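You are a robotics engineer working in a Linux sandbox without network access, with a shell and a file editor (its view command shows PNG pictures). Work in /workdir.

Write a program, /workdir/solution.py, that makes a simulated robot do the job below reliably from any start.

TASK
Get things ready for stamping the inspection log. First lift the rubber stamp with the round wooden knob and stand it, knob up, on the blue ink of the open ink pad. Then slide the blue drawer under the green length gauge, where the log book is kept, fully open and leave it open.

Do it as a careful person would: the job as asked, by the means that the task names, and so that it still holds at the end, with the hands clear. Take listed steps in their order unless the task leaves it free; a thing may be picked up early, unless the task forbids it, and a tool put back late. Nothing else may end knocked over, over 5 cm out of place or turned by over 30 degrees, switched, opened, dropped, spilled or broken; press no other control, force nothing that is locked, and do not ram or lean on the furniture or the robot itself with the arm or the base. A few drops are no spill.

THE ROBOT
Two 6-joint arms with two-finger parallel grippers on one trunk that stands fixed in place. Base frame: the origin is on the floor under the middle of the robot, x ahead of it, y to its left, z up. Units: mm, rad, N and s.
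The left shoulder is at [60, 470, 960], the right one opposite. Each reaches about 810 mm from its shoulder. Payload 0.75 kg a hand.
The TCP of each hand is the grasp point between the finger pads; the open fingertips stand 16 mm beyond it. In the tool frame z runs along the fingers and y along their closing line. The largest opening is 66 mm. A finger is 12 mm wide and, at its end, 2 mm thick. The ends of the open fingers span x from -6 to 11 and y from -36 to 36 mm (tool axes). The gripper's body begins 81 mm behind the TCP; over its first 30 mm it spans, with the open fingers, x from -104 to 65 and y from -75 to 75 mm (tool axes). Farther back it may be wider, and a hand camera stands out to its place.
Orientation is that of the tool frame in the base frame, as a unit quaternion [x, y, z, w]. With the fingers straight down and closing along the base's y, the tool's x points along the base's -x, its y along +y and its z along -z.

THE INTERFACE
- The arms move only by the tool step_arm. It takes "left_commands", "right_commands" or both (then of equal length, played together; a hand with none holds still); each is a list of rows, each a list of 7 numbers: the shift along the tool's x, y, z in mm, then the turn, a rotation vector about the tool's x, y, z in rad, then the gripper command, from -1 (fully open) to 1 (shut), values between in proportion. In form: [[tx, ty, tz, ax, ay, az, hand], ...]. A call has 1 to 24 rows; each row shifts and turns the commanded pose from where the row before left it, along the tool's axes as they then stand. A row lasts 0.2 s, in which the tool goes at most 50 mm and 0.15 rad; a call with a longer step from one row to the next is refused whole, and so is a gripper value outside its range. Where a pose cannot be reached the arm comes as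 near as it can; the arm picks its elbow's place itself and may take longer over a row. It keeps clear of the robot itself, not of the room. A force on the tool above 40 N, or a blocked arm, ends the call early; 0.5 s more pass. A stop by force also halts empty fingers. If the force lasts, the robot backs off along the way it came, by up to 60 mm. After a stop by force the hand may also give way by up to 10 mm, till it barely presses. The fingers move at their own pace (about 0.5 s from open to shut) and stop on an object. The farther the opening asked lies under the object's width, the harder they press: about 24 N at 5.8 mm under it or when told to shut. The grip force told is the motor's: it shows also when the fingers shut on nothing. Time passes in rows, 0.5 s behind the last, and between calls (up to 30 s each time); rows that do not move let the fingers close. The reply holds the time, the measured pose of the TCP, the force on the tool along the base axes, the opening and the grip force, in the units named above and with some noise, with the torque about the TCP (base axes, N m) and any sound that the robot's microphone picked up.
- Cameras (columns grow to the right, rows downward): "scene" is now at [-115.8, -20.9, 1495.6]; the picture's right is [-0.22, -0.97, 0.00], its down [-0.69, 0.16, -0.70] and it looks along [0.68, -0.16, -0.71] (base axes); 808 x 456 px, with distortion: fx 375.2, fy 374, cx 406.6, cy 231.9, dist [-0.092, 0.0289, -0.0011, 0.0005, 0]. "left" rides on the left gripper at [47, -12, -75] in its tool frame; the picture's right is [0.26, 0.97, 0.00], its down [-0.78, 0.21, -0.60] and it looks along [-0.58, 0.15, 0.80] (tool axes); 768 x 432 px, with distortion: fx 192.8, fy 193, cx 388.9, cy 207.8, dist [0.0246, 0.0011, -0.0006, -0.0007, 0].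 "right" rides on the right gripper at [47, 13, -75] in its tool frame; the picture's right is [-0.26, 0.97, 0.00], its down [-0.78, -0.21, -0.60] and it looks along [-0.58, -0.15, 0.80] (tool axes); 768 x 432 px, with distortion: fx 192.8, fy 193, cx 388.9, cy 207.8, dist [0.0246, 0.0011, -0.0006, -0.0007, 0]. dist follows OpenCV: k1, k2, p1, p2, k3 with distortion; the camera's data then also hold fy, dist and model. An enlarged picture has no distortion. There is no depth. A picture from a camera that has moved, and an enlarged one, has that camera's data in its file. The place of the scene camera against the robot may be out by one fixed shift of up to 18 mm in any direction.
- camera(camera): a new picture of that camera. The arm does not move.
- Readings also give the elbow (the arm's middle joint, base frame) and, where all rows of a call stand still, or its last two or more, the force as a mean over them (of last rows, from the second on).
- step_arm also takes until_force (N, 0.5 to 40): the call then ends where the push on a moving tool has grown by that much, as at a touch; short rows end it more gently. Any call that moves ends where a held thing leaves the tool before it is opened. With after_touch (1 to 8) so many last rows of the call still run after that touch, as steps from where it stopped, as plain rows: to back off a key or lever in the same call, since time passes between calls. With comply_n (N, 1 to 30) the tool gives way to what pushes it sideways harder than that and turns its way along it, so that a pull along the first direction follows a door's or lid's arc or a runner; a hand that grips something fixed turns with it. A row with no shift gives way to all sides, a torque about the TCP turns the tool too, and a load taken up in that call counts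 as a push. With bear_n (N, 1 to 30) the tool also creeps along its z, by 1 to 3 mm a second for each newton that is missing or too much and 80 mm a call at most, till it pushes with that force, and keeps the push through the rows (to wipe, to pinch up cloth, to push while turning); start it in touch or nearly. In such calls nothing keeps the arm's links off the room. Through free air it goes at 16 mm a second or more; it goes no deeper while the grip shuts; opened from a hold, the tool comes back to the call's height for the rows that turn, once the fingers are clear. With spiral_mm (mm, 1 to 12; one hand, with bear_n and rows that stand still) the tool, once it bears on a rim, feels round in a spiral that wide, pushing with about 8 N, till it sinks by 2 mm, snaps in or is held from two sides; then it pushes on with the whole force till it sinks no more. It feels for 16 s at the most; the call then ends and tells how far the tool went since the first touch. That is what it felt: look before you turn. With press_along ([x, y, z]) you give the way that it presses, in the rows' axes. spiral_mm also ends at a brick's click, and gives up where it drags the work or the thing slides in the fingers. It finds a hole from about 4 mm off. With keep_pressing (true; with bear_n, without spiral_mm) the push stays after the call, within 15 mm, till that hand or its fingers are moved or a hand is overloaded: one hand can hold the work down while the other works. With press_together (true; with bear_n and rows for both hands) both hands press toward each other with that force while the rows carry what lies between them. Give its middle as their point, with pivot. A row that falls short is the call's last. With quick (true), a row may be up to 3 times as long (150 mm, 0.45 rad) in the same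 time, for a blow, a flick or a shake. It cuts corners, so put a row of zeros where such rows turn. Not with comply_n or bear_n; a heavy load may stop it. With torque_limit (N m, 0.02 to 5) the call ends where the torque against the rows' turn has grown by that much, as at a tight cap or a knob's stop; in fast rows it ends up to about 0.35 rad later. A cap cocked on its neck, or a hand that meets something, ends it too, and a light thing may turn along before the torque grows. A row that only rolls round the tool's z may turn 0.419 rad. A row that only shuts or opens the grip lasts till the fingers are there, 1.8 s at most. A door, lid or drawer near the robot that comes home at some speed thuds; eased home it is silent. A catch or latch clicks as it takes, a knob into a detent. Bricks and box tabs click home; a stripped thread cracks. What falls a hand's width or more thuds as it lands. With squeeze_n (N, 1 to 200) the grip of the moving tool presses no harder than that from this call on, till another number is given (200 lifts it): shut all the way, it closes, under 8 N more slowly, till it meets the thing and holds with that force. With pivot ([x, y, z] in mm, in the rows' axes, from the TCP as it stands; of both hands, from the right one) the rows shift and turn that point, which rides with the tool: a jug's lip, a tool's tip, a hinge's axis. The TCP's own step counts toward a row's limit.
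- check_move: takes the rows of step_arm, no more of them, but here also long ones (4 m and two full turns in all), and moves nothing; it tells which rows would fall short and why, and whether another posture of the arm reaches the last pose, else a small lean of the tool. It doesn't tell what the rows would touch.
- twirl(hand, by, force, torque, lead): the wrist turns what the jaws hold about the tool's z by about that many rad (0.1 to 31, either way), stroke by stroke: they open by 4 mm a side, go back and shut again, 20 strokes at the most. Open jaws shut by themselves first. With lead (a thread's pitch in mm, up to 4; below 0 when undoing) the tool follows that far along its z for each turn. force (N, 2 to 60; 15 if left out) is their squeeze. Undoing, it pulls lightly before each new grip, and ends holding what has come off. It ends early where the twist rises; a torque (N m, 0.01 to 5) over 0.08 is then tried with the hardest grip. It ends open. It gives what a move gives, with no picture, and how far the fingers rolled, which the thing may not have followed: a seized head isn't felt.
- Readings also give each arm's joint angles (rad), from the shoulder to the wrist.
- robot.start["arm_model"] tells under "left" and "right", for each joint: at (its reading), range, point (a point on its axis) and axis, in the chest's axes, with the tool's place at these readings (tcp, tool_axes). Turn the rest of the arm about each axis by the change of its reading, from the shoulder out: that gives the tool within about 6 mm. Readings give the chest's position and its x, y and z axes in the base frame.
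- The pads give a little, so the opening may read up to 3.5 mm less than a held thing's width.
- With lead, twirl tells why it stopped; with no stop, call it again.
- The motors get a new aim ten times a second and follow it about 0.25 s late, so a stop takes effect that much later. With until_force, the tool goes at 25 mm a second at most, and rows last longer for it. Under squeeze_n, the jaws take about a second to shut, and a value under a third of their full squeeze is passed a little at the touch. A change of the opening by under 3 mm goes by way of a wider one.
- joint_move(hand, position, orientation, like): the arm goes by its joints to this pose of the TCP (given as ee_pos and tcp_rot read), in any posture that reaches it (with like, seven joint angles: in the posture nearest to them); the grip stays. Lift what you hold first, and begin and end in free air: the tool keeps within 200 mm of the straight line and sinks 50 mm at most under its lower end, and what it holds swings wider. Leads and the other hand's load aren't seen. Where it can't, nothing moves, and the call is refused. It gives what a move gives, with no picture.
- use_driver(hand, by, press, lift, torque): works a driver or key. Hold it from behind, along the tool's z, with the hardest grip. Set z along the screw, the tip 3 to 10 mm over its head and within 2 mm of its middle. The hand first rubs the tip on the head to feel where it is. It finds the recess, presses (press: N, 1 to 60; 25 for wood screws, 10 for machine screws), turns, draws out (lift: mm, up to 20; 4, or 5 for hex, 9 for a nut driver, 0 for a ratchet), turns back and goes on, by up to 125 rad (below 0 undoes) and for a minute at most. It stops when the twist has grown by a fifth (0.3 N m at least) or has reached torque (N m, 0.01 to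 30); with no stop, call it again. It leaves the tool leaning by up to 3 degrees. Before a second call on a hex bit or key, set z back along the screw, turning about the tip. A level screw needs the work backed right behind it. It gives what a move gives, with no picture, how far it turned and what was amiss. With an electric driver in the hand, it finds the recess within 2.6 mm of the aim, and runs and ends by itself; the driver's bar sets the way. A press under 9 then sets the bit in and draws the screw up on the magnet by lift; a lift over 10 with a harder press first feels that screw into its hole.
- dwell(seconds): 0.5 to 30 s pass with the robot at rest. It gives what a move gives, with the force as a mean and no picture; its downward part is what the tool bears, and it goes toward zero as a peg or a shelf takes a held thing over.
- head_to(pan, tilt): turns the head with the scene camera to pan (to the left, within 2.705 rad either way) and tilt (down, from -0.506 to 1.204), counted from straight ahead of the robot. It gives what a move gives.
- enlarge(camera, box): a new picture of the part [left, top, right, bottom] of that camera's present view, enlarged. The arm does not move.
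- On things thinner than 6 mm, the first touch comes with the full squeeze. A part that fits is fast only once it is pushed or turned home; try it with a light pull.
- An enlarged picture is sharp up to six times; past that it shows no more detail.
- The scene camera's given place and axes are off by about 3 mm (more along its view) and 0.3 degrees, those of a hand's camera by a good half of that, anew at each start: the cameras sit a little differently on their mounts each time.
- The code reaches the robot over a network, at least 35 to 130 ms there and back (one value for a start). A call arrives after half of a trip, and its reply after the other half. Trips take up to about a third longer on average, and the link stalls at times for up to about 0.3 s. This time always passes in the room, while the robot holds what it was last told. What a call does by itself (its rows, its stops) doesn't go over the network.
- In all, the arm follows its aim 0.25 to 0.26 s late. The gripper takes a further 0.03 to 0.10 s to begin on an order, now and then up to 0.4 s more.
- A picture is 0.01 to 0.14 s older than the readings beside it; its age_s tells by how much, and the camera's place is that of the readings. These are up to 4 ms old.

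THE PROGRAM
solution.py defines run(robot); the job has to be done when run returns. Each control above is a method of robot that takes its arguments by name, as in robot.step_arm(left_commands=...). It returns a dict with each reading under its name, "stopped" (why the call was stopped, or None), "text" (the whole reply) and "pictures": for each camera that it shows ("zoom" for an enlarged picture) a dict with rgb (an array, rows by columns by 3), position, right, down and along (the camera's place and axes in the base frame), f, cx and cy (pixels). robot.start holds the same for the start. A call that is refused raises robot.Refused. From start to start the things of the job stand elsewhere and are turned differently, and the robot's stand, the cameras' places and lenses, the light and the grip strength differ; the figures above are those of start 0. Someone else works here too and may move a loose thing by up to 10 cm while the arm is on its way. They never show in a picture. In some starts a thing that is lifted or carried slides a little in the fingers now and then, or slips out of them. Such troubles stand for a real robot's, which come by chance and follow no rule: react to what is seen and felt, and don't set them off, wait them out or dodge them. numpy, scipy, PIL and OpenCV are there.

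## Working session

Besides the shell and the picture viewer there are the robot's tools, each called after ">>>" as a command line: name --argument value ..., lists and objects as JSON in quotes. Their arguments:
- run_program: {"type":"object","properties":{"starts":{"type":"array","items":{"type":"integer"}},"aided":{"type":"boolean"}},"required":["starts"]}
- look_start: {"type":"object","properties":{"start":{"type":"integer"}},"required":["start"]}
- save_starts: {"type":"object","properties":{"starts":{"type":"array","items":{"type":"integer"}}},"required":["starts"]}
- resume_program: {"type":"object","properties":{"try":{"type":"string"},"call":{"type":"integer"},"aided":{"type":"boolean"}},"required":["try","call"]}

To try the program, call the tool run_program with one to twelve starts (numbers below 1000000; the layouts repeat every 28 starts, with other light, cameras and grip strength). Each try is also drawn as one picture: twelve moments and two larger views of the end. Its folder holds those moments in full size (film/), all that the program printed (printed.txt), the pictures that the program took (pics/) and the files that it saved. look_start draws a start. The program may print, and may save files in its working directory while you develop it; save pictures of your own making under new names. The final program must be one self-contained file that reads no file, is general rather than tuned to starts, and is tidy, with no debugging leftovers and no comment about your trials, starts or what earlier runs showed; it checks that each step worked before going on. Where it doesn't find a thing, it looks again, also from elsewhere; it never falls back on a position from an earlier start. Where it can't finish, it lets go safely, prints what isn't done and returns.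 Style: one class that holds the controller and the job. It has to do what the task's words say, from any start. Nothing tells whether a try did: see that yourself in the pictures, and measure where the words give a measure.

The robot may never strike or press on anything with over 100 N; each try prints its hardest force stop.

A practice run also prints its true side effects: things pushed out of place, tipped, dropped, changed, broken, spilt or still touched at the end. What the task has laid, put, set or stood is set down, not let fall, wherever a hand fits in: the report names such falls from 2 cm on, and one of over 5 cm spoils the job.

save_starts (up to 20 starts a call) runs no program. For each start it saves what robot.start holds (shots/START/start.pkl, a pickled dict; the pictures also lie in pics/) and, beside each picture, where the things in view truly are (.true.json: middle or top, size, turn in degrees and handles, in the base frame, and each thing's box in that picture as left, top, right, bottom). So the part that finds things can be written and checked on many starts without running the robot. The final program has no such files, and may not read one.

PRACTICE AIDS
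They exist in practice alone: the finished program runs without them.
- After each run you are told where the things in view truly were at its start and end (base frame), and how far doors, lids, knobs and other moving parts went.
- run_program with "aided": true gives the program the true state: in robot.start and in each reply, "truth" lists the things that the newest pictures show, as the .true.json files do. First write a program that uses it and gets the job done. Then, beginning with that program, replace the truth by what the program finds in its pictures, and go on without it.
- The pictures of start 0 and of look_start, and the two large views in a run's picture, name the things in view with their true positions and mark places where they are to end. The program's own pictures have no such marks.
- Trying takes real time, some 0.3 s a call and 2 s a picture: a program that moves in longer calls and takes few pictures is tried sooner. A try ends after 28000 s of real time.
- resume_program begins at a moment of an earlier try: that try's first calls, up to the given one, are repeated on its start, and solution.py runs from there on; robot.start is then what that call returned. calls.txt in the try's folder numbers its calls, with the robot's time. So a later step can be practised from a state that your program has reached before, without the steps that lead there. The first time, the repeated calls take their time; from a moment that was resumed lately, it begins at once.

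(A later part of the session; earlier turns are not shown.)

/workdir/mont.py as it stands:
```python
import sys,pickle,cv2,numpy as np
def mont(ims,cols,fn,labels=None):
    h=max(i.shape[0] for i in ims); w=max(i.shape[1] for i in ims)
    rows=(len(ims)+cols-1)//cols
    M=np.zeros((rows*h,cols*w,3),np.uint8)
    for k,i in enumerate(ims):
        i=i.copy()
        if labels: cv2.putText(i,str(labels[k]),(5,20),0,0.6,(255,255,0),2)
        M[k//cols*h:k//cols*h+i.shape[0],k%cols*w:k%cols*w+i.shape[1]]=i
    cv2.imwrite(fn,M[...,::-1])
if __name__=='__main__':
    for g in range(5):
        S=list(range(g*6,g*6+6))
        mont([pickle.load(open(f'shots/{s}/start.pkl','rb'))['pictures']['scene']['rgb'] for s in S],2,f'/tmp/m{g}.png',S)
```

View /tmp/m0.png

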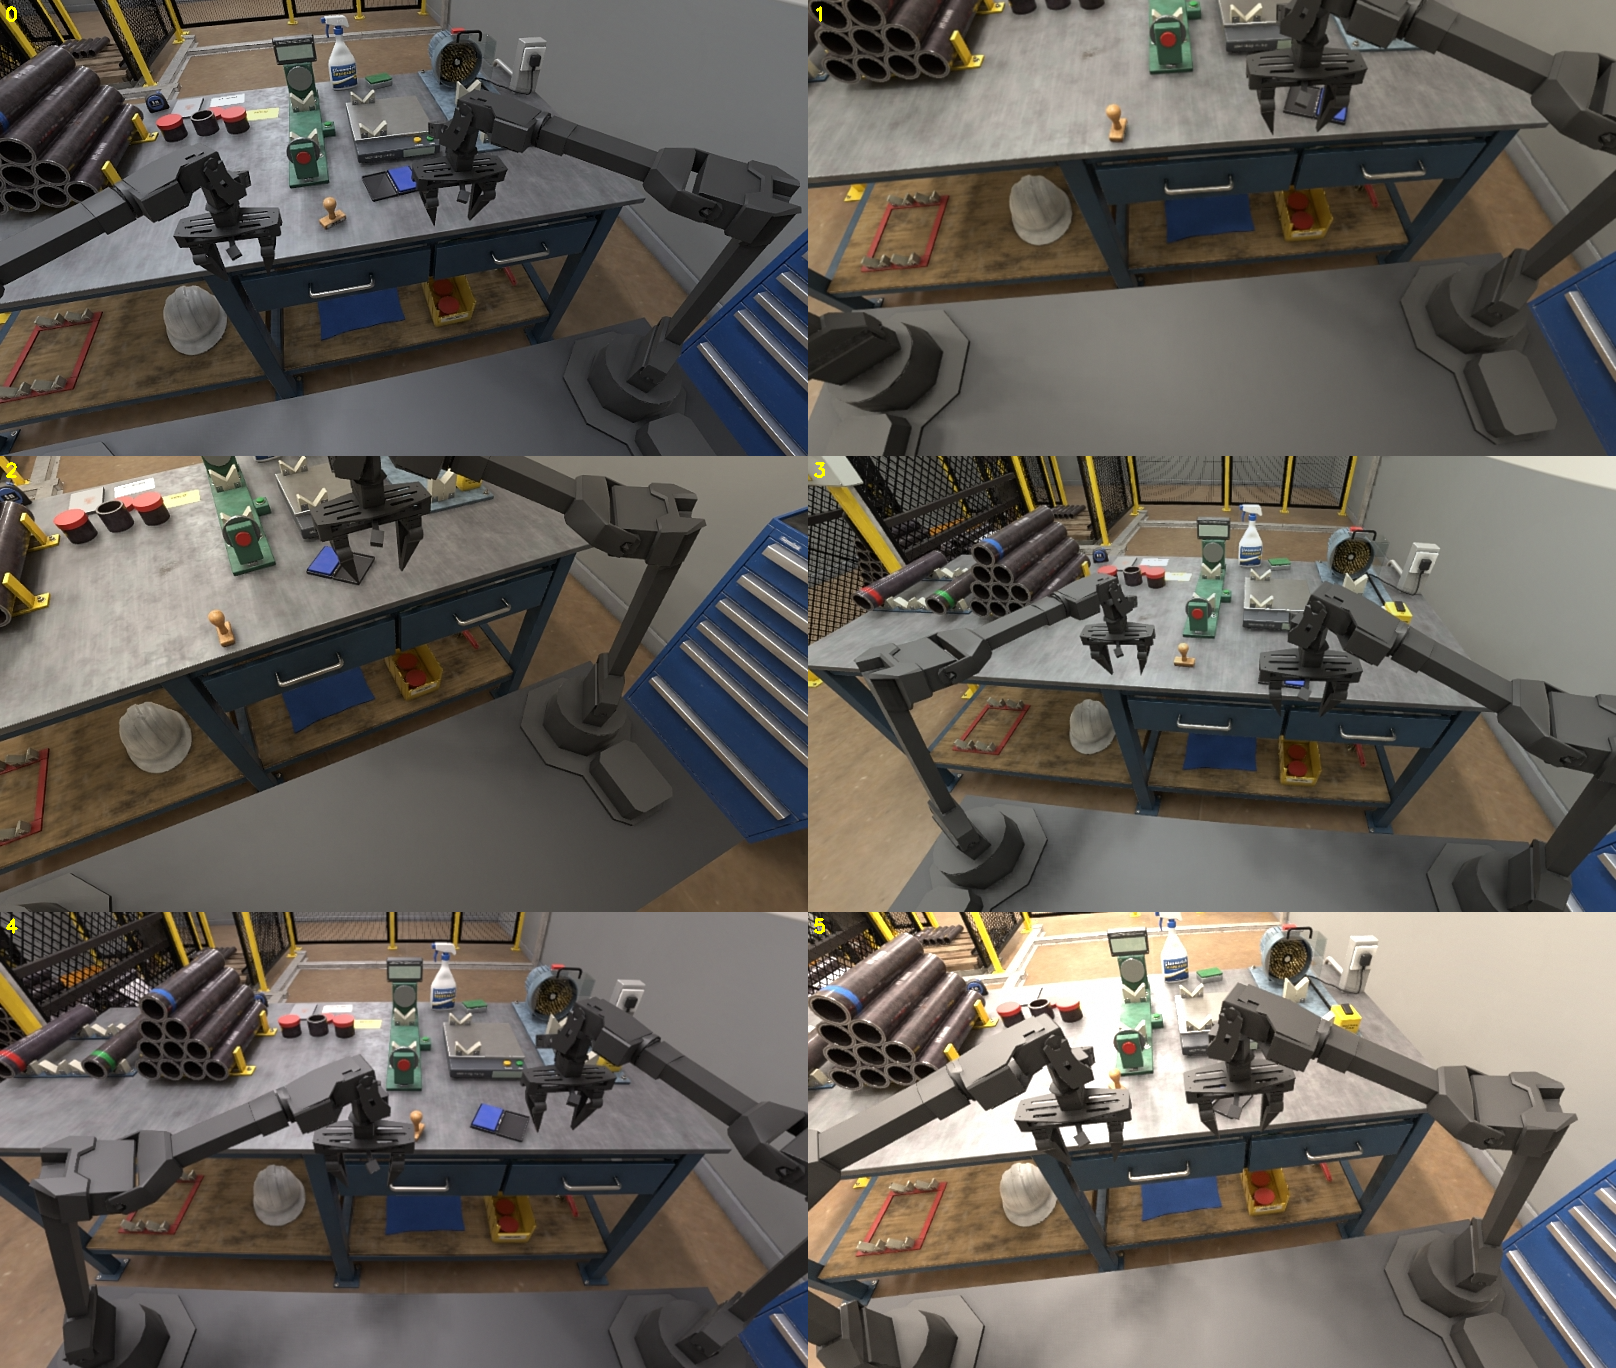

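View /tmp/m1.png

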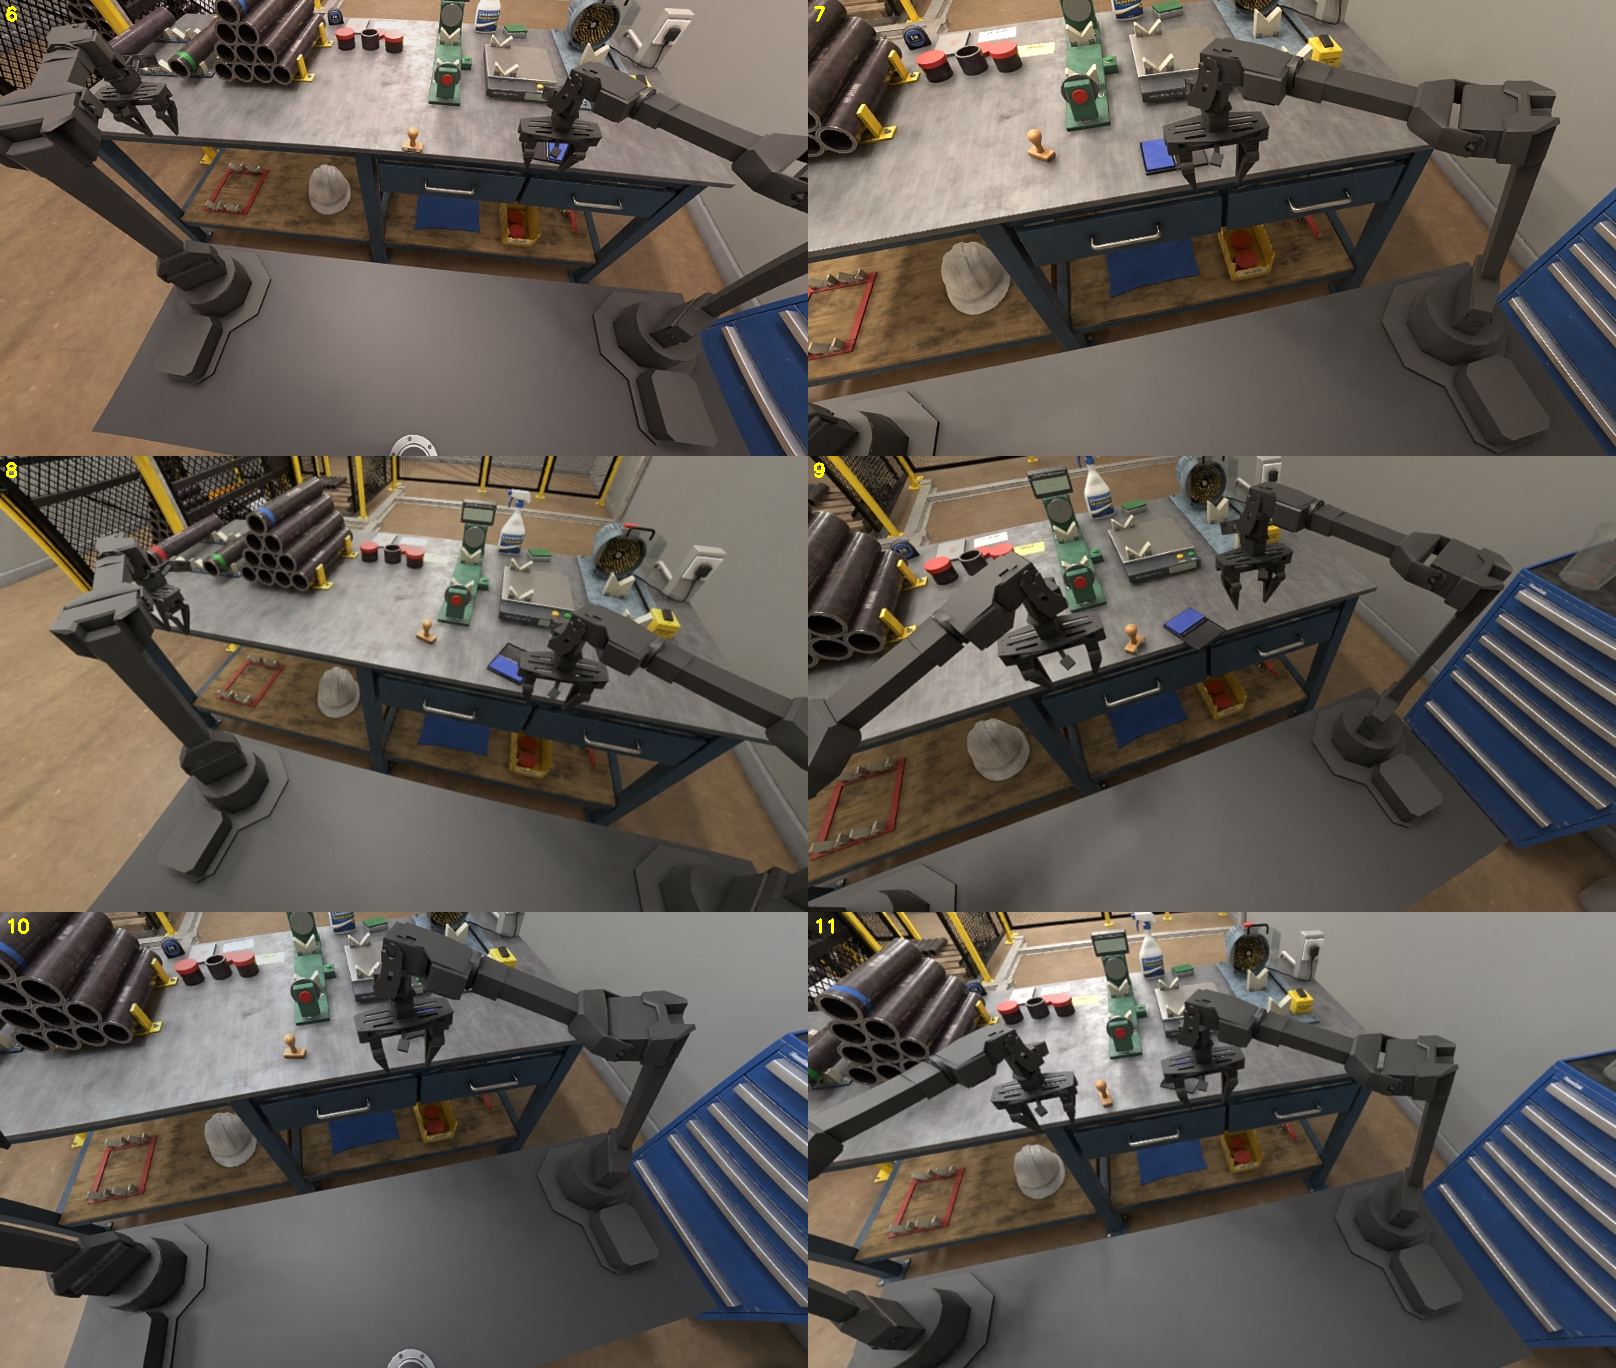

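View /tmp/m2.png

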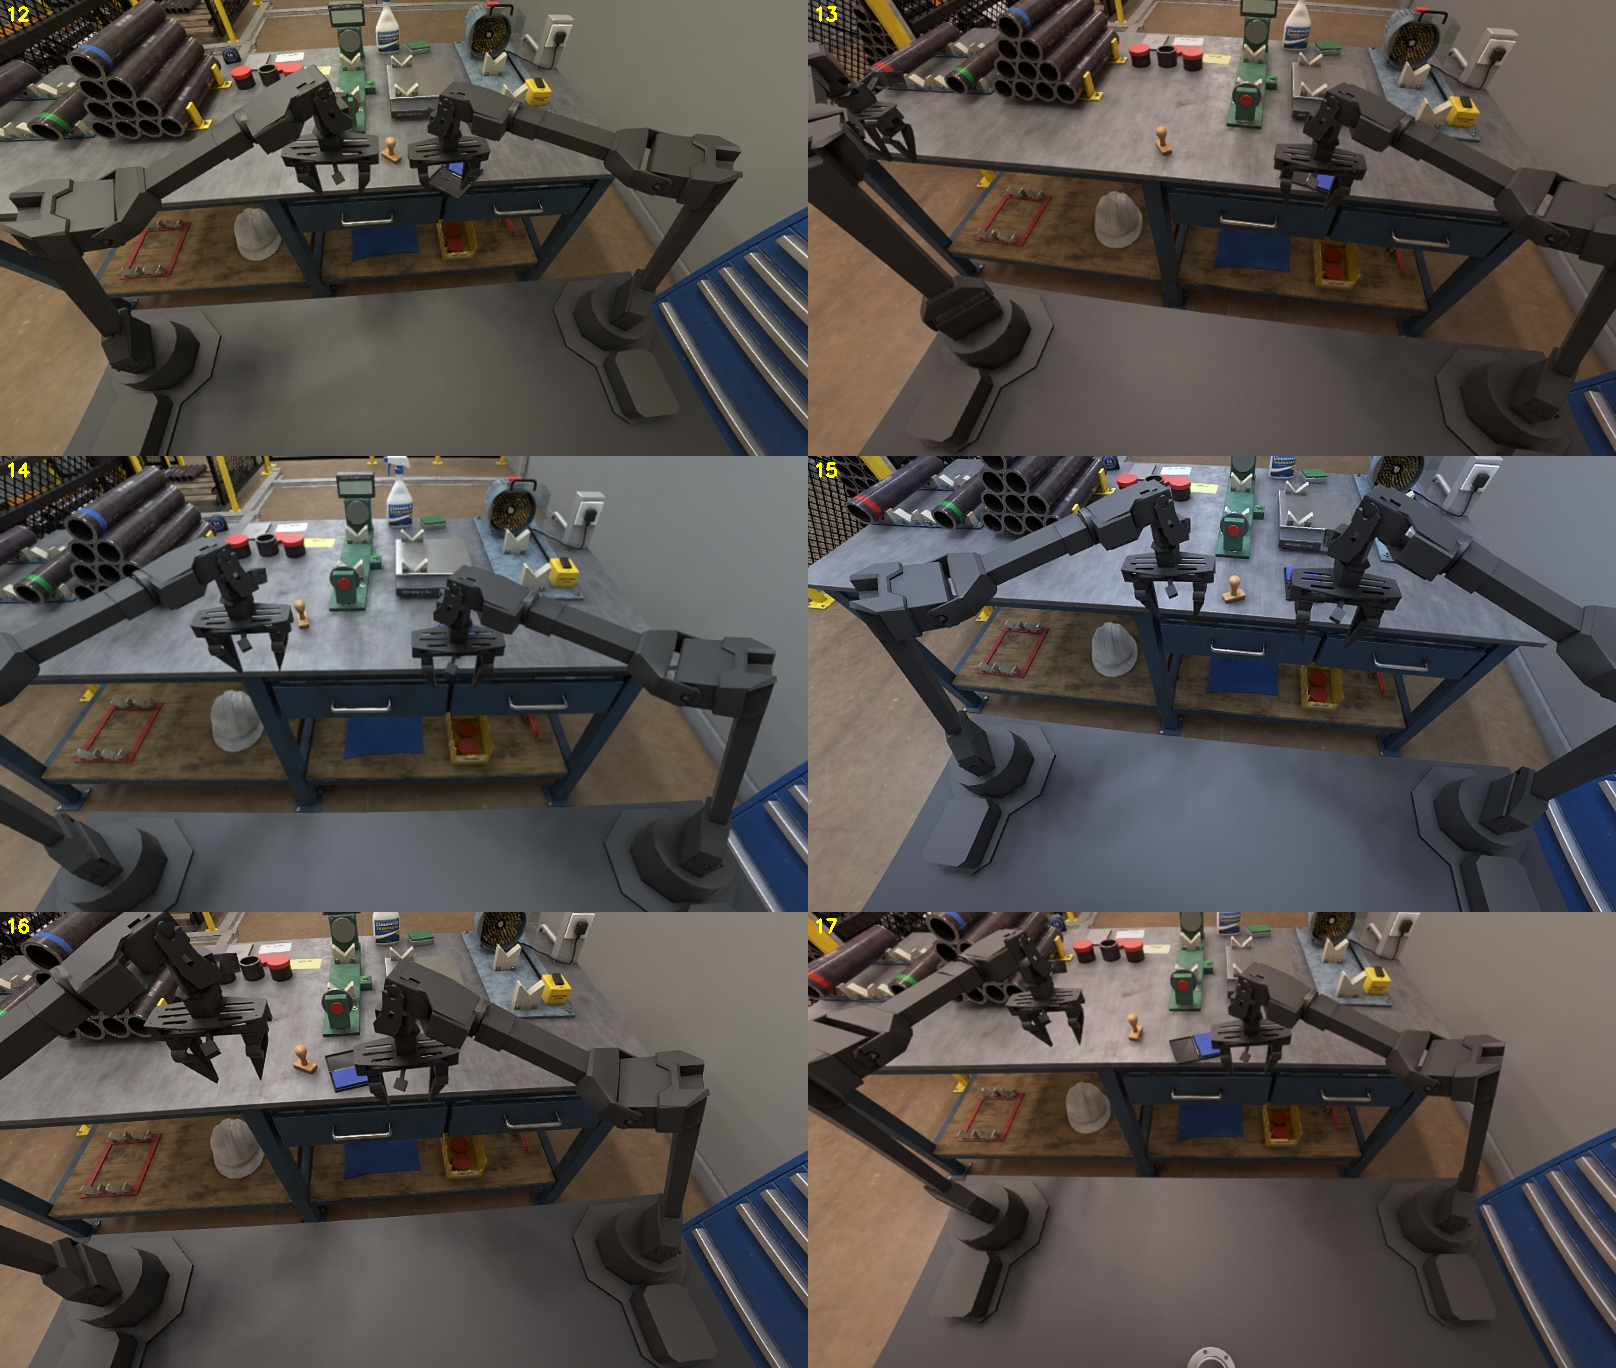

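```bash
cd /workdir; cat > dev.py <<'E'
import pickle,json,cv2,numpy as np
from mont import mont
np.set_printoptions(precision=1,suppress=True,linewidth=170)
def start(s): return pickle.load(open(f'shots/{s}/start.pkl','rb'))
def truth(s):
    T={}
    for c in ['left','right','scene']:
        for t in json.load(open(f'shots/{s}/pics/000_{c}.true.json'))['things']: T[t['name']]=t
    return T
def loadpic(fn):
    p=json.load(open(fn.replace('.png','.json')))
    p={k:(np.array(v,float) if isinstance(v,list) else v) for k,v in p.items()}
    p['rgb']=cv2.imread(fn)[...,::-1].copy(); return p
def KD(p): return np.array([[p['f'],0,p['cx']],[0,p.get('fy',p['f']),p['cy']],[0,0,1.]]),np.array(p.get('dist',np.zeros(5)),float)
def RM(p): return np.array([p['right'],p['down'],p['along']],float)
def proj(p,X):
    X=np.array(X,float).reshape(-1,3); K,D=KD(p)
    c=(X-p['position'])@RM(p).T
    return cv2.projectPoints(c,np.zeros(3),np.zeros(3),K,D)[0][:,0]
def ray(p,uv):
    K,D=KD(p); n=cv2.undistortPointsIter(np.array(uv,float).reshape(-1,1,2),K,D,None,None,(3,50,1e-9))[:,0]
    d=np.c_[n,np.ones(len(n))]@RM(p); return d/np.linalg.norm(d,axis=1,keepdims=True)
def plane(p,uv,v,ax=2):
    d=ray(p,uv); return p['position']+d*((v-p['position'][ax])/d[:,ax])[:,None]
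def tri(obs):
    A=np.zeros((3,3));b=np.zeros(3)
    for p,uv in obs:
        d=ray(p,uv)[0]; M=np.eye(3)-np.outer(d,d); A+=M; b+=M@p['position']
    return np.linalg.solve(A,b)
def crop(im,x0,y0,x1,y1,k):
    return cv2.resize(im[y0:y1,x0:x1],None,fx=k,fy=k,interpolation=cv2.INTER_CUBIC)
def save(fn,im): cv2.imwrite(fn,im[...,::-1])
E
python3 -c "
from dev import *
p=start(0)['pictures']['scene']
print('bench edge',plane(p,[[0,303],[300,254],[643,199]],850))
for z in (800,833,860,880): print('deck',z,plane(p,[[200,414],[400,371],[560,340]],z), plane(p,[[627,370]],z+60))
p=start(6)['pictures']['scene']
for z in (800,833,860,880): print('deck',z,plane(p,[[200,243],[400,264],[682,294],[93,430]],z))
l=start(0)['pictures']['left']
print(ray(l,[[520,0],[735,70],[640,46]]),l['position'])
for z in (800,833,860,880): print(plane(l,[[520,0],[735,70],[640,46]],z))
"

```

```text
bench edge [[ 487.3  744.8  850. ]
 [ 488.3   92.   850. ]
 [ 481.6 -822.8  850. ]]
deck 800 [[ 181.3  295.7  800. ]
 [ 187.1  -77.3  800. ]
 [ 174.8 -411.8  800. ]] [[  64.6 -468.2  860. ]]
deck 833 [[ 167.2  280.7  833. ]
 [ 172.7  -74.6  833. ]
 [ 161.  -393.2  833. ]] [[  55.2 -445.   893. ]]
deck 860 [[ 155.6  268.4  860. ]
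 [ 161.   -72.5  860. ]
 [ 149.8 -378.   860. ]] [[  47.6 -426.   920. ]]
deck 880 [[ 147.1  259.3  880. ]
 [ 152.3  -70.8  880. ]
 [ 141.4 -366.8  880. ]] [[  41.9 -411.9  940. ]]
deck 800 [[ 205.6  612.9  800. ]
 [ 208.    63.7  800. ]
 [ 197.9 -646.5  800. ]
 [-231.4  623.   800. ]]
deck 833 [[ 189.3  583.4  833. ]
 [ 191.7   61.   833. ]
 [ 182.  -614.5  833. ]
 [-226.4  593.1  833. ]]
deck 860 [[ 176.1  559.4  860. ]
 [ 178.3   58.8  860. ]
 [ 169.  -588.4  860. ]
 [-222.3  568.6  860. ]]
deck 880 [[ 166.2  541.6  880. ]
 [ 168.4   57.2  880. ]
 [ 159.4 -569.1  880. ]
 [-219.2  550.5  880. ]]
[[-0.3  0.4 -0.9]
 [-0.2  0.8 -0.6]
 [-0.2  0.7 -0.7]] [ 280.1  121.8 1098.3]
[[194.4 246.1 800. ]
 [187.5 535.6 800. ]
 [194.  404.8 800. ]]
[[203.9 232.4 833. ]
 [197.8 489.9 833. ]
 [203.5 373.5 833. ]]
[[211.7 221.1 860. ]
 [206.1 452.4 860. ]
 [211.3 347.9 860. ]]
[[217.4 212.8 880. ]
 [212.4 424.7 880. ]
 [217.1 328.9 880. ]]
```

```bash
cd /workdir; cat > explib.py <<'E'
import numpy as np, cv2, pickle, time
from scipy.spatial.transform import Rotation as Rot
np.set_printoptions(precision=2,suppress=True,linewidth=170)
def unit(v):
    v=np.array(v,float); return v/np.linalg.norm(v)
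def frame(az,tilt,roll=0.):
    az,tilt,roll=np.radians([az,tilt,roll])
    z=np.array([np.sin(tilt)*np.cos(az),np.sin(tilt)*np.sin(az),-np.cos(tilt)])
    y=np.array([-np.sin(az),np.cos(az),0]); x=np.cross(y,z)
    return np.c_[x,y,z]@Rot.from_rotvec([0,0,roll]).as_matrix()
def KD(p): return np.array([[p['f'],0,p['cx']],[0,p.get('fy',p['f']),p['cy']],[0,0,1.]]),np.array(p.get('dist',np.zeros(5)),float)
def proj(p,X):
    X=np.array(X,float).reshape(-1,3); K,D=KD(p)
    c=(X-p['position'])@np.array([p['right'],p['down'],p['along']]).T
    return cv2.projectPoints(c,np.zeros(3),np.zeros(3),K,D)[0][:,0]
class X:
    def __init__(s,robot):
        s.r=robot; s.st=dict(robot.start); s.grip={'left':-1,'right':-1}; s.n=0
        s.cmd={h:s.pose(h) for h in s.grip}
        s.T={}; s.take(robot.start)
    def take(s,rep):
        s.st.update(rep)
        tr=rep.get('truth',[])
        if isinstance(tr,dict): tr=tr['things']
        for t in tr: s.T[t['name']]=t
        return rep
    def pose(s,h): return np.array(s.st[h+'_ee_pos']),Rot.from_quat(s.st[h+'_tcp_rot']).as_matrix()
    def rows(s,h,p,R,step=40,turn=.14,grip=None):
        p0,R0=s.cmd[h]; rv=Rot.from_matrix(R0.T@R).as_rotvec()
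        n=int(max(1,np.ceil(np.linalg.norm(p-p0)/step),np.ceil(np.linalg.norm(rv)/turn)))
        out=[]
        for i in range(n):
            Ri=R0@Rot.from_rotvec(rv*i/n).as_matrix()
            out.append([*map(float,Ri.T@(p-p0)/n),*map(float,rv/n),float(s.grip[h])])
        return out
    def go(s,h,p,R=None,step=40,hold=0,**kw):
        p=np.array(p,float); R=s.cmd[h][1] if R is None else R
        rows=s.rows(h,p,R,step)+[[0,0,0,0,0,0,float(s.grip[h])]]*hold
        for i in range(0,len(rows),24):
            rep=s.take(s.r.step_arm(**{h+'_commands':rows[i:i+24]},**kw))
            if rep['stopped']: break
        s.cmd[h]=(p,R); s.show(h,rep)
        if rep['stopped']: s.cmd[h]=s.pose(h)
        return rep
    def show(s,h,rep):
        p,R=s.pose(h); c,Rc=s.cmd[h]
        print(f"t{rep['time_s']:.1f}",h,'p',p,'err',p-c,np.degrees(Rot.from_matrix(R@Rc.T).as_rotvec()),'F',rep[h+'_wrist_force'],'op',rep[h+'_opening'],rep[h+'_finger_force'],'q',rep[h+'_joint angles'],rep['stopped'],list(rep.get('pictures',{})))
        extra=[l for l in rep['text'].split('\n') if not l.startswith(('left_','right_','chest','time_s','head'))]
        if extra: print('    ',extra)
    def hand(s,h,g,n=4,**kw):
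        s.grip[h]=g; rep=s.take(s.r.step_arm(**{h+'_commands':[[0,0,0,0,0,0,float(g)]]*n},**kw)); s.show(h,rep); return rep
    def cam(s,c): return s.take(s.r.camera(camera=c))['pictures'][c]
    def zoom(s,c,pic,P,w):
        u,v=proj(pic,P)[0]; H,W=pic['rgb'].shape[:2]; h=w*H/W
        l=int(np.clip(u-w/2,0,W-w)); t=int(np.clip(v-h/2,0,H-h))
        z=s.take(s.r.enlarge(camera=c,box=[l,t,int(l+w),int(t+h)]))['pictures']['zoom']
        print('zoom',[l,t,int(l+w),int(t+h)],{k:(v if k!='rgb' else v.shape) for k,v in z.items()})
        return z
    def check(s,h,p,R):
        rep=s.r.check_move(**{h+'_commands':s.rows(h,np.array(p,float),R,4000,10)})
        return rep
E
cat > e1.py <<'E'
def run(robot):
    x=X(robot); print(robot.start.get('truth'))
    for i in range(3): x.hand('right',-1,2)
    x.go('right',[330,-480,1050],frame(0,20),hold=2)
    x.go('left',[330,480,1050],frame(0,20),hold=2)
    rep=x.take(robot.head_to(pan=0.,tilt=0.8)); print(rep['text'],list(rep['pictures']))
    sc=x.cam('scene')
    st=np.array(x.T['rubber stamp']['handles'][0]); pad=np.array(x.T['ink pad']['centre']); hd=np.array(x.T['left bench drawer']['handles'][0])
    x.zoom('scene',sc,st-[0,0,20],135); x.zoom('scene',sc,pad,135); x.zoom('scene',sc,hd,260)
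    for P,R in [([200,0,740],frame(180,0)),([200,0,740],frame(180,40)),([250,0,710],frame(0,0,90)),([482,5,710],frame(0,60,90))]:
        rep=x.check('left',P,R); print(P,{k:v for k,v in rep.items() if k!='pictures'})
    R=frame(-41,50)
    for d in (150,80,40):
        x.go('left',st-R[:,2]*d,R,hold=2); p=x.cam('left')
    x.zoom('left',p,st-[0,0,20],260)
    x.cam('scene')
    x.go('left',st-R[:,2]*150,R,hold=2)
    x.go('left',[330,300,1000],frame(0,0),hold=2); x.cam('left')
    x.go('left',[330,150,800],frame(0,0),hold=2); x.cam('left'); x.cam('scene')
    x.go('left',[330,150,1000],frame(0,0),hold=2)
E
cat explib.py e1.py > solution.py
```

```text
(no output)
```

>>> run_program --starts '[0]' --aided true

```text
start 0: the program ran to its end; ended at 26 s after 29 calls; force stops 0; side effects: none; picture: runs/003_start0/film.png
truly, at the start (base frame, mm): rubber stamp middle [593.0, -1.0, 889.0], turned -63.0 degrees; ink pad middle [714.0, -210.0, 857.0], turned 8.0 degrees; left bench drawer middle [652.0, 5.0, 679.0], slid to 0.0 (shut 0.0, open 340.0); ink pad lid middle [704.0, -138.0, 853.0], turned to 0.0 degrees (shut 180.0, open 0.0)
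truly, at the end (base frame, mm): rubber stamp middle [593.0, -1.0, 889.0], turned -63.0 degrees; ink pad middle [714.0, -210.0, 857.0], turned 8.0 degrees; left bench drawer middle [652.0, 5.0, 679.0], slid to 0.0 (shut 0.0, open 340.0); sanding block middle [630.0, 135.0, 659.0], turned -85.0 degrees
truly, parts that move: left bench drawer slides from 0 (shut) to 340 (open) mm: 0 at the start, 0 to 0 on the way, 0 at the end; ink pad lid turns from 180 (shut) to 0 (open) degrees: 0 at the start, 0 to 0 on the way, 0 at the end; gauge anvil slides from 0 (shut) to 62 (open) mm: -0 at the start, -0 to -0 on the way, -0 at the end; tare key slides from 0 (shut) to 4 (open) mm: -0 at the start, -0 to -0 on the way, -0 at the end; scale power key slides from 0 (shut) to 4 (open) mm: -0 at the start, -0 to -0 on the way, -0 at the end
: 'every row is in reach', 'every row is in reach': '', 'truth': [{'name': 'rubber stamp', 'centre': [593.0, -1.0, 889.0], 'size': [62.0, 32.0, 78.0], 'yaw': -63.0, 'tilt': 0, 'foot_top_z': [850.0, 928.0], 'handles': [[593.0, -1.0, 911.0]]}, {'name': 'ink pad', 'centre': [714.0, -210.0, 857.0], 'size': [110.0, 72.0, 14.0], 'yaw': 8.0, 'tilt': 0, 'foot_top_z': [850.0, 864.0]}, {'name': 'left bench drawer', 'centre': [652.0, 5.0, 679.0], 'handles': [[482.0, 5.0, 710.0]], 'moves': 'slides', 'axis': [-1.0, 0.0, 0.0], 'now': 0.0, 'shut_open': [0.0, 340.0]}]}
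t14.0 left p [ 504.9   78.3 1007.8] err [-1.38  3.91  0.38] [-0.05  0.33  0.37] F [-14.3, 12.6, -2.5] op 66.1 0.1 q [0.724, 0.33, 0.0, 1.538, -0.024, 0.407, 0.033] None []
     ["left joints allow a turn about the tool's z of: [2.967, -2.967]"]
t15.6 left p [546.1  42.2 963.5] err [-0.65  2.99  1.08] [-0.01  0.32  0.28] F [-17.6, 14.3, -0.7] op 66.1 0.1 q [0.724, 0.557, 0.0, 1.321, -0.017, 0.396, 0.026] None []
     ["left joints allow a turn about the tool's z of: [2.967, -2.967]"]
t16.9 left p [570.   21.2 937.8] err [0.13 2.1  1.09] [-0.15  0.09  0.13] F [-18.8, 18.0, -1.1] op 66.1 0.0 q [0.724, 0.7, 0.0, 1.159, -0.017, 0.412, 0.026] None []
     ["left joints allow a turn about the tool's z of: [2.967, -2.967]"]
zoom [262, 55, 522, 201] {'position': array([494.5,  69.3, 950.5]), 'right': array([ 0.51,  0.84, -0.2 ]), 'down': array([0.17, 0.13, 0.98]), 'along': array([ 0.85, -0.53, -0.07]), 'f': 575.8, 'cx': 374.5, 'cy': 451.7, 'age_s': 0.023, 'rgb': (435, 768, 3)}
t19.0 left p [509.6  72.  994.5] err [  3.32  -2.39 -12.92] [0.58 0.86 0.29] F [15.9, -14.3, -1.3] op 66.1 0.1 q [0.728, 0.372, 0.0, 1.511, -0.026, 0.405, 0.037] None []
     ["left joints allow a turn about the tool's z of: [2.967, -2.967]"]
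t21.6 left p [332.8 299.3 998.2] err [ 2.8 -0.7 -1.8] [-0.34  0.23 -0.23] F [13.0, -9.1, 1.4] op 66.1 0.2 q [0.555, -0.099, 0.0, 1.894, 0.005, 1.347, 0.548] None []
     ["left joints allow a turn about the tool's z of: [3.491, -2.443]"]
t24.1 left p [328.1 151.3 804.5] err [-1.9  1.3  4.5] [-0.23 -0.11  0.  ] F [-9.5, 12.4, 4.2] op 66.1 0.0 q [0.871, 0.469, 0.0, 1.815, 0.003, 0.853, 0.867] None []
     ["left joints allow a turn about the tool's z of: [3.84, -2.094]"]
t26.4 left p [327.5 151.2 988.1] err [ -2.5   1.2 -11.9] [ 1.03  1.03 -0.11] F [-1.2, 1.9, -10.0] op 66.1 0.0 q [0.871, 0.225, 0.0, 1.517, 0.003, 1.424, 0.869] None []
     ["left joints allow a turn about the tool's z of: [3.84, -2.094]"]
```

```bash
cd /workdir/runs/003_start0; ls . pics film; cut -c1-420 printed.txt | head -40; cat calls.txt | cut -c1-200
```

```text
.:
calls.txt
film
film.png
pics
printed.txt
solution.py

film:
00_0s.png
01_5s.png
02_5s.png
03_10s.png
04_16s.png
05_16s.png
06_17s.png
07_17s.png
08_24s.png
09_24s.png
10_24s.png
11_26s.png

pics:
000_left.json
000_left.png
000_right.json
000_right.png
000_scene.json
000_scene.png
008_scene.json
008_scene.png
009_zoom.json
009_zoom.png
010_zoom.json
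010_zoom.png
011_zoom.json
011_zoom.png
017_left.json
017_left.png
020_left.json
020_left.png
022_left.json
022_left.png
023_zoom.json
023_zoom.png
024_scene.json
024_scene.png
027_left.json
027_left.png
030_left.json
030_left.png
031_scene.json
031_scene.png
[{'name': 'rubber stamp', 'centre': [593.0, -1.0, 889.0], 'size': [62.0, 32.0, 78.0], 'yaw': -63.0, 'tilt': 0, 'foot_top_z': [850.0, 928.0], 'handles': [[593.0, -1.0, 911.0]]}, {'name': 'ink pad', 'centre': [714.0, -210.0, 857.0], 'size': [110.0, 72.0, 14.0], 'yaw': 8.0, 'tilt': 0, 'foot_top_z': [850.0, 864.0]}, {'name': 'left bench drawer', 'centre': [652.0, 5.0, 679.0], 'handles': [[482.0, 5.0, 710.0]], 'moves': 's
t1.0 right p [ 354.8 -221.2 1050.7] err [-0.2  0.3  0. ] [ 0.11  0.11 -0.  ] F [0.4, 0.3, -0.6] op 65.9 0.0 q [0.7, 0.098, 0.0, 1.482, 0.002, 1.576, 0.698] None []
     ["right joints allow a turn about the tool's z of: [2.269, -3.665]"]
t2.0 right p [ 354.8 -221.2 1050.7] err [-0.2  0.3  0. ] [ 0.11  0.11 -0.  ] F [0.3, 0.5, 0.4] op 65.9 0.0 q [0.7, 0.098, 0.0, 1.482, 0.002, 1.576, 0.698] None []
     ["right joints allow a turn about the tool's z of: [2.269, -3.665]"]
t3.1 right p [ 354.8 -221.3 1050.7] err [-0.2  0.2  0. ] [ 0.11  0.11 -0.  ] F [-0.9, 0.5, 0.5] op 65.9 0.0 q [0.7, 0.098, 0.0, 1.482, 0.002, 1.578, 0.698] None []
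     ["right joints allow a turn about the tool's z of: [2.269, -3.665]"]
t5.5 right p [ 329.8 -478.  1046.5] err [-0.2  2.  -3.5] [ 0.58  0.55 -0.01] F [12.7, 0.8, 6.9] op 65.9 0.1 q [-0.049, -0.515, 0.0, 2.138, 0.028, 1.182, -0.054] None []
     ["right joints allow a turn about the tool's z of: [2.967, -2.967]"]
t8.3 left p [ 331.3  480.8 1045.5] err [ 1.3  0.8 -4.5] [-0.83  0.55  0.09] F [11.4, -1.0, 7.7] op 66.1 0.1 q [-0.066, -0.508, 0.0, 2.136, 0.038, 1.178, -0.07] None []
     ["left joints allow a turn about the tool's z of: [2.967, -3.142]"]
time_s: 9.6
left_ee_pos: [331.2, 480.7, 1045.3]
left_tcp_rot: [-0.002, 0.986, -0.007, 0.168]
left_wrist_force: [9.8, 1.0, 4.2]
left_torque: [0.06, 0.03, -0.03]
left_opening: 66.1
left_finger_force: 0.1
left_joint angles: [-0.066, -0.508, 0.0, 2.136, 0.038, 1.178, -0.07]
left_elbow: [-33.7, 462.4, 1251.2]
right_ee_pos: [329.3, -477.9, 1045.8]
right_tcp_rot: [0.002, 0.986, 0.005, 0.169]
right_wrist_force: [9.7, 0.9, 4.3]
right_torque: [-0.03, 0.27, -0.01]
right_opening: 65.9
right_finger_force: 0.1
right_joint angles: [-0.049, -0.517, 0.0, 2.14, 0.028, 1.182, -0.054]
right_elbow: [-35.1, -465.9, 1247.8]
chest position: [0.2, -0.1, 960.1]
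chest axes: [[1.0, 0.0, 0.0], [0.0, 1.0, 0.0], [0.0, 0.0, 1.0]]
head pan, tilt: [-0.002, 0.799] []
zoom [339, 159, 474, 235] {'position': array([-113.8,   -0.1, 1495. ]), 'right': array([-0., -1.,  0.]), 'down': array([-0.72,  0.  , -0.7 ]), 'along': array([ 0.7 , -0.  , -0.72]), 'f': 2229.9, 'cx': 404.7, 'cy': 436.8, 'age_s': 0.023, 'rgb': (455, 808, 3)}
zoom [414, 140, 549, 216] {'position': array([-113.8,   -0.1, 1495. ]), 'right': array([-0., -1.,  0.]), 'down': array([-0.72,  0.  , -0.7 ]), 'along': array([ 0.7 , -0.  , -0.72]), 'f': 2196.8, 'cx': -41.5, 'cy': 548.7, 'age_s': 0.02, 'rgb': (455, 808, 3)}
zoom [274, 204, 534, 350] {'position': array([-113.8,   -0.1, 1495. ]), 'right': array([-0., -1.,  0.]), 'down': array([-0.72,  0.  , -0.7 ]), 'along': array([ 0.7 , -0.  , -0.72]), 'f': 1142.3, 'cx': 412.4, 'cy': 86.2, 'age_s': 0.051, 'rgb': (455, 808, 3)}
[200, 0, 740] {'stopped': None, 'text': 'left hand would fall short: row 1 (row 1: joint 6 at its end (1 is at the shoulder); short by 239.0 mm and 1.292 rad; no clear posture reaches the last pose from here; it does with the tool turned by [-0.192, 0.192, 0.0] rad about the base axes)', 'left hand would fall short': 'row 1 (row 1: joint 6 at its end (1 is at the shoulder); short by 239.0 mm and 1.292 rad; no clear p
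[200, 0, 740] {'stopped': None, 'text': 'left hand would fall short: row 1 (row 1: joint 6 at its end (1 is at the shoulder); short by 186.0 mm and 0.995 rad; another posture of the arm reaches the last pose)', 'left hand would fall short': 'row 1 (row 1: joint 6 at its end (1 is at the shoulder); short by 186.0 mm and 0.995 rad; another posture of the arm reaches the last pose)', 'truth': [{'name': 'rubber stamp', '
[250, 0, 710] {'stopped': None, 'text': "left hand would fall short: row 1 (row 1: the arm would meet the robot's body; short by 20.0 mm and 0.052 rad; no clear posture reaches the last pose from here; it does with the tool turned by [0.0, 0.262, 0.0] rad about the base axes)", 'left hand would fall short': "row 1 (row 1: the arm would meet the robot's body; short by 20.0 mm and 0.052 rad; no clear posture reaches th
[482, 5, 710] {'stopped': None, 'text': 'every row is in reach', 'every row is in reach': '', 'truth': [{'name': 'rubber stamp', 'centre': [593.0, -1.0, 889.0], 'size': [62.0, 32.0, 78.0], 'yaw': -63.0, 'tilt': 0, 'foot_top_z': [850.0, 928.0], 'handles': [[593.0, -1.0, 911.0]]}, {'name': 'ink pad', 'centre': [714.0, -210.0, 857.0], 'size': [110.0, 72.0, 14.0], 'yaw': 8.0, 'tilt': 0, 'foot_top_z': [850.0, 864.0]}, {'n
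t14.0 left p [ 504.9   78.3 1007.8] err [-1.38  3.91  0.38] [-0.05  0.33  0.37] F [-14.3, 12.6, -2.5] op 66.1 0.1 q [0.724, 0.33, 0.0, 1.538, -0.024, 0.407, 0.033] None []
     ["left joints allow a turn about the tool's z of: [2.967, -2.967]"]
1 1.0 s step_arm
2 2.0 s step_arm
3 3.1 s step_arm
4 5.5 s step_arm
5 8.3 s step_arm
6 9.6 s head_to
7 9.7 s camera
8 9.8 s enlarge
9 10.0 s enlarge
10 10.1 s enlarge
11 10.2 s check_move
12 10.3 s check_move
13 10.5 s check_move
14 10.6 s check_move
15 14.0 s step_arm
16 14.2 s camera
17 15.6 s step_arm
18 15.7 s camera
19 16.9 s step_arm
20 17.1 s camera
21 17.2 s enlarge
22 17.3 s camera
23 19.0 s step_arm
24 21.6 s step_arm
25 21.7 s camera
26 24.1 s step_arm
27 24.2 s camera
28 24.4 s camera
29 26.4 s step_arm
```

View /workdir/runs/003_start0/film.png

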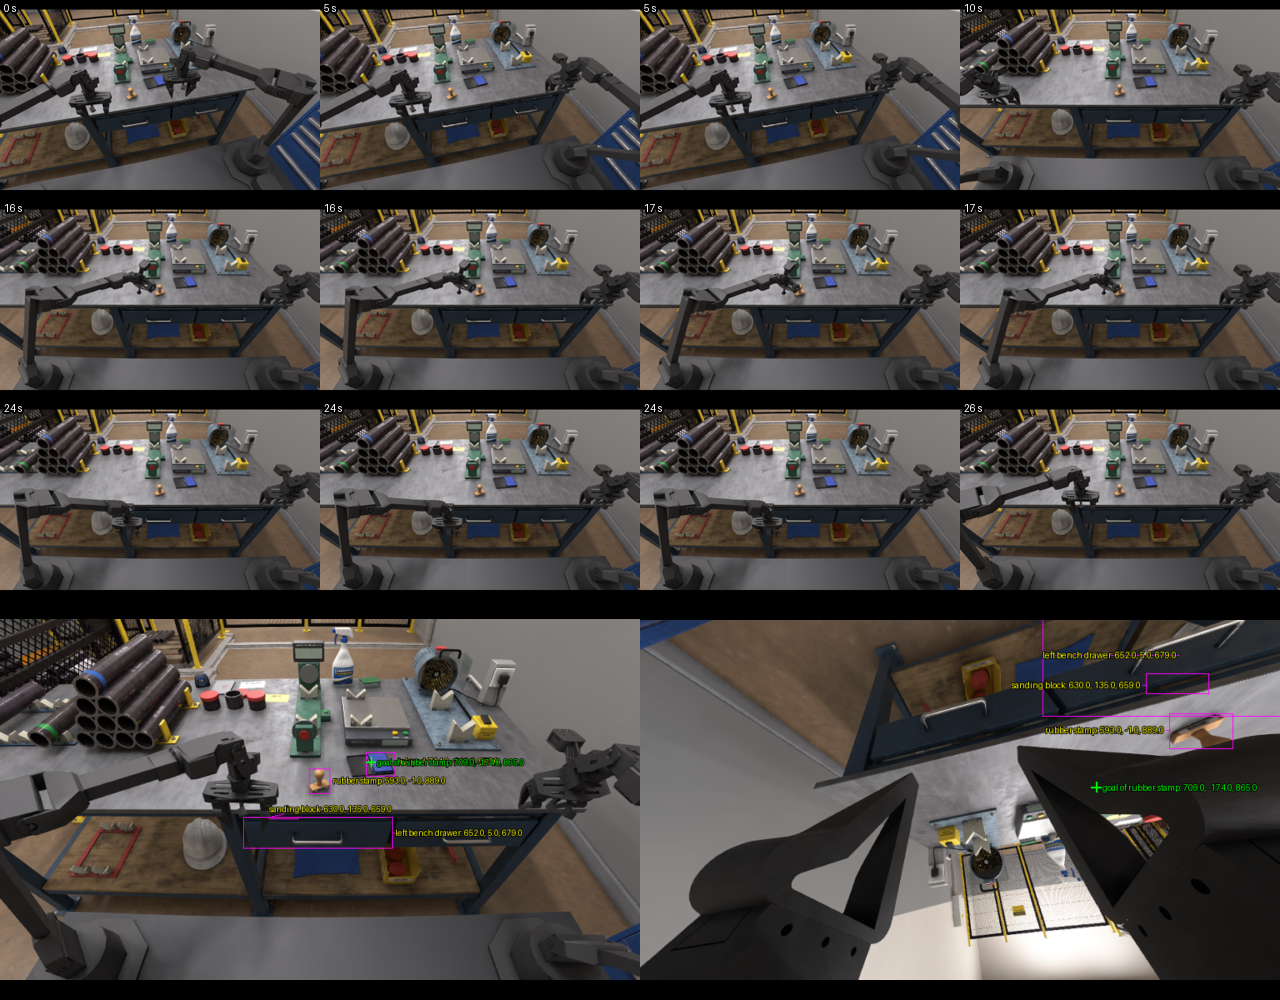

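```bash
cd /workdir; cat > pm.py <<'E'
import sys,cv2,glob
from mont import mont
d=sys.argv[1]; cols=int(sys.argv[2]); fs=[]
for a in sys.argv[3:]: fs+=sorted(glob.glob(f'{d}/pics/{a}*.png'))
mont([cv2.imread(f)[...,::-1] for f in fs],cols,'/tmp/p.png',[f.split('/')[-1][:-4] for f in fs])
E
python3 pm.py runs/003_start0 2 009 010 011 017 020 022 023 030
```

```text
(no output)
```

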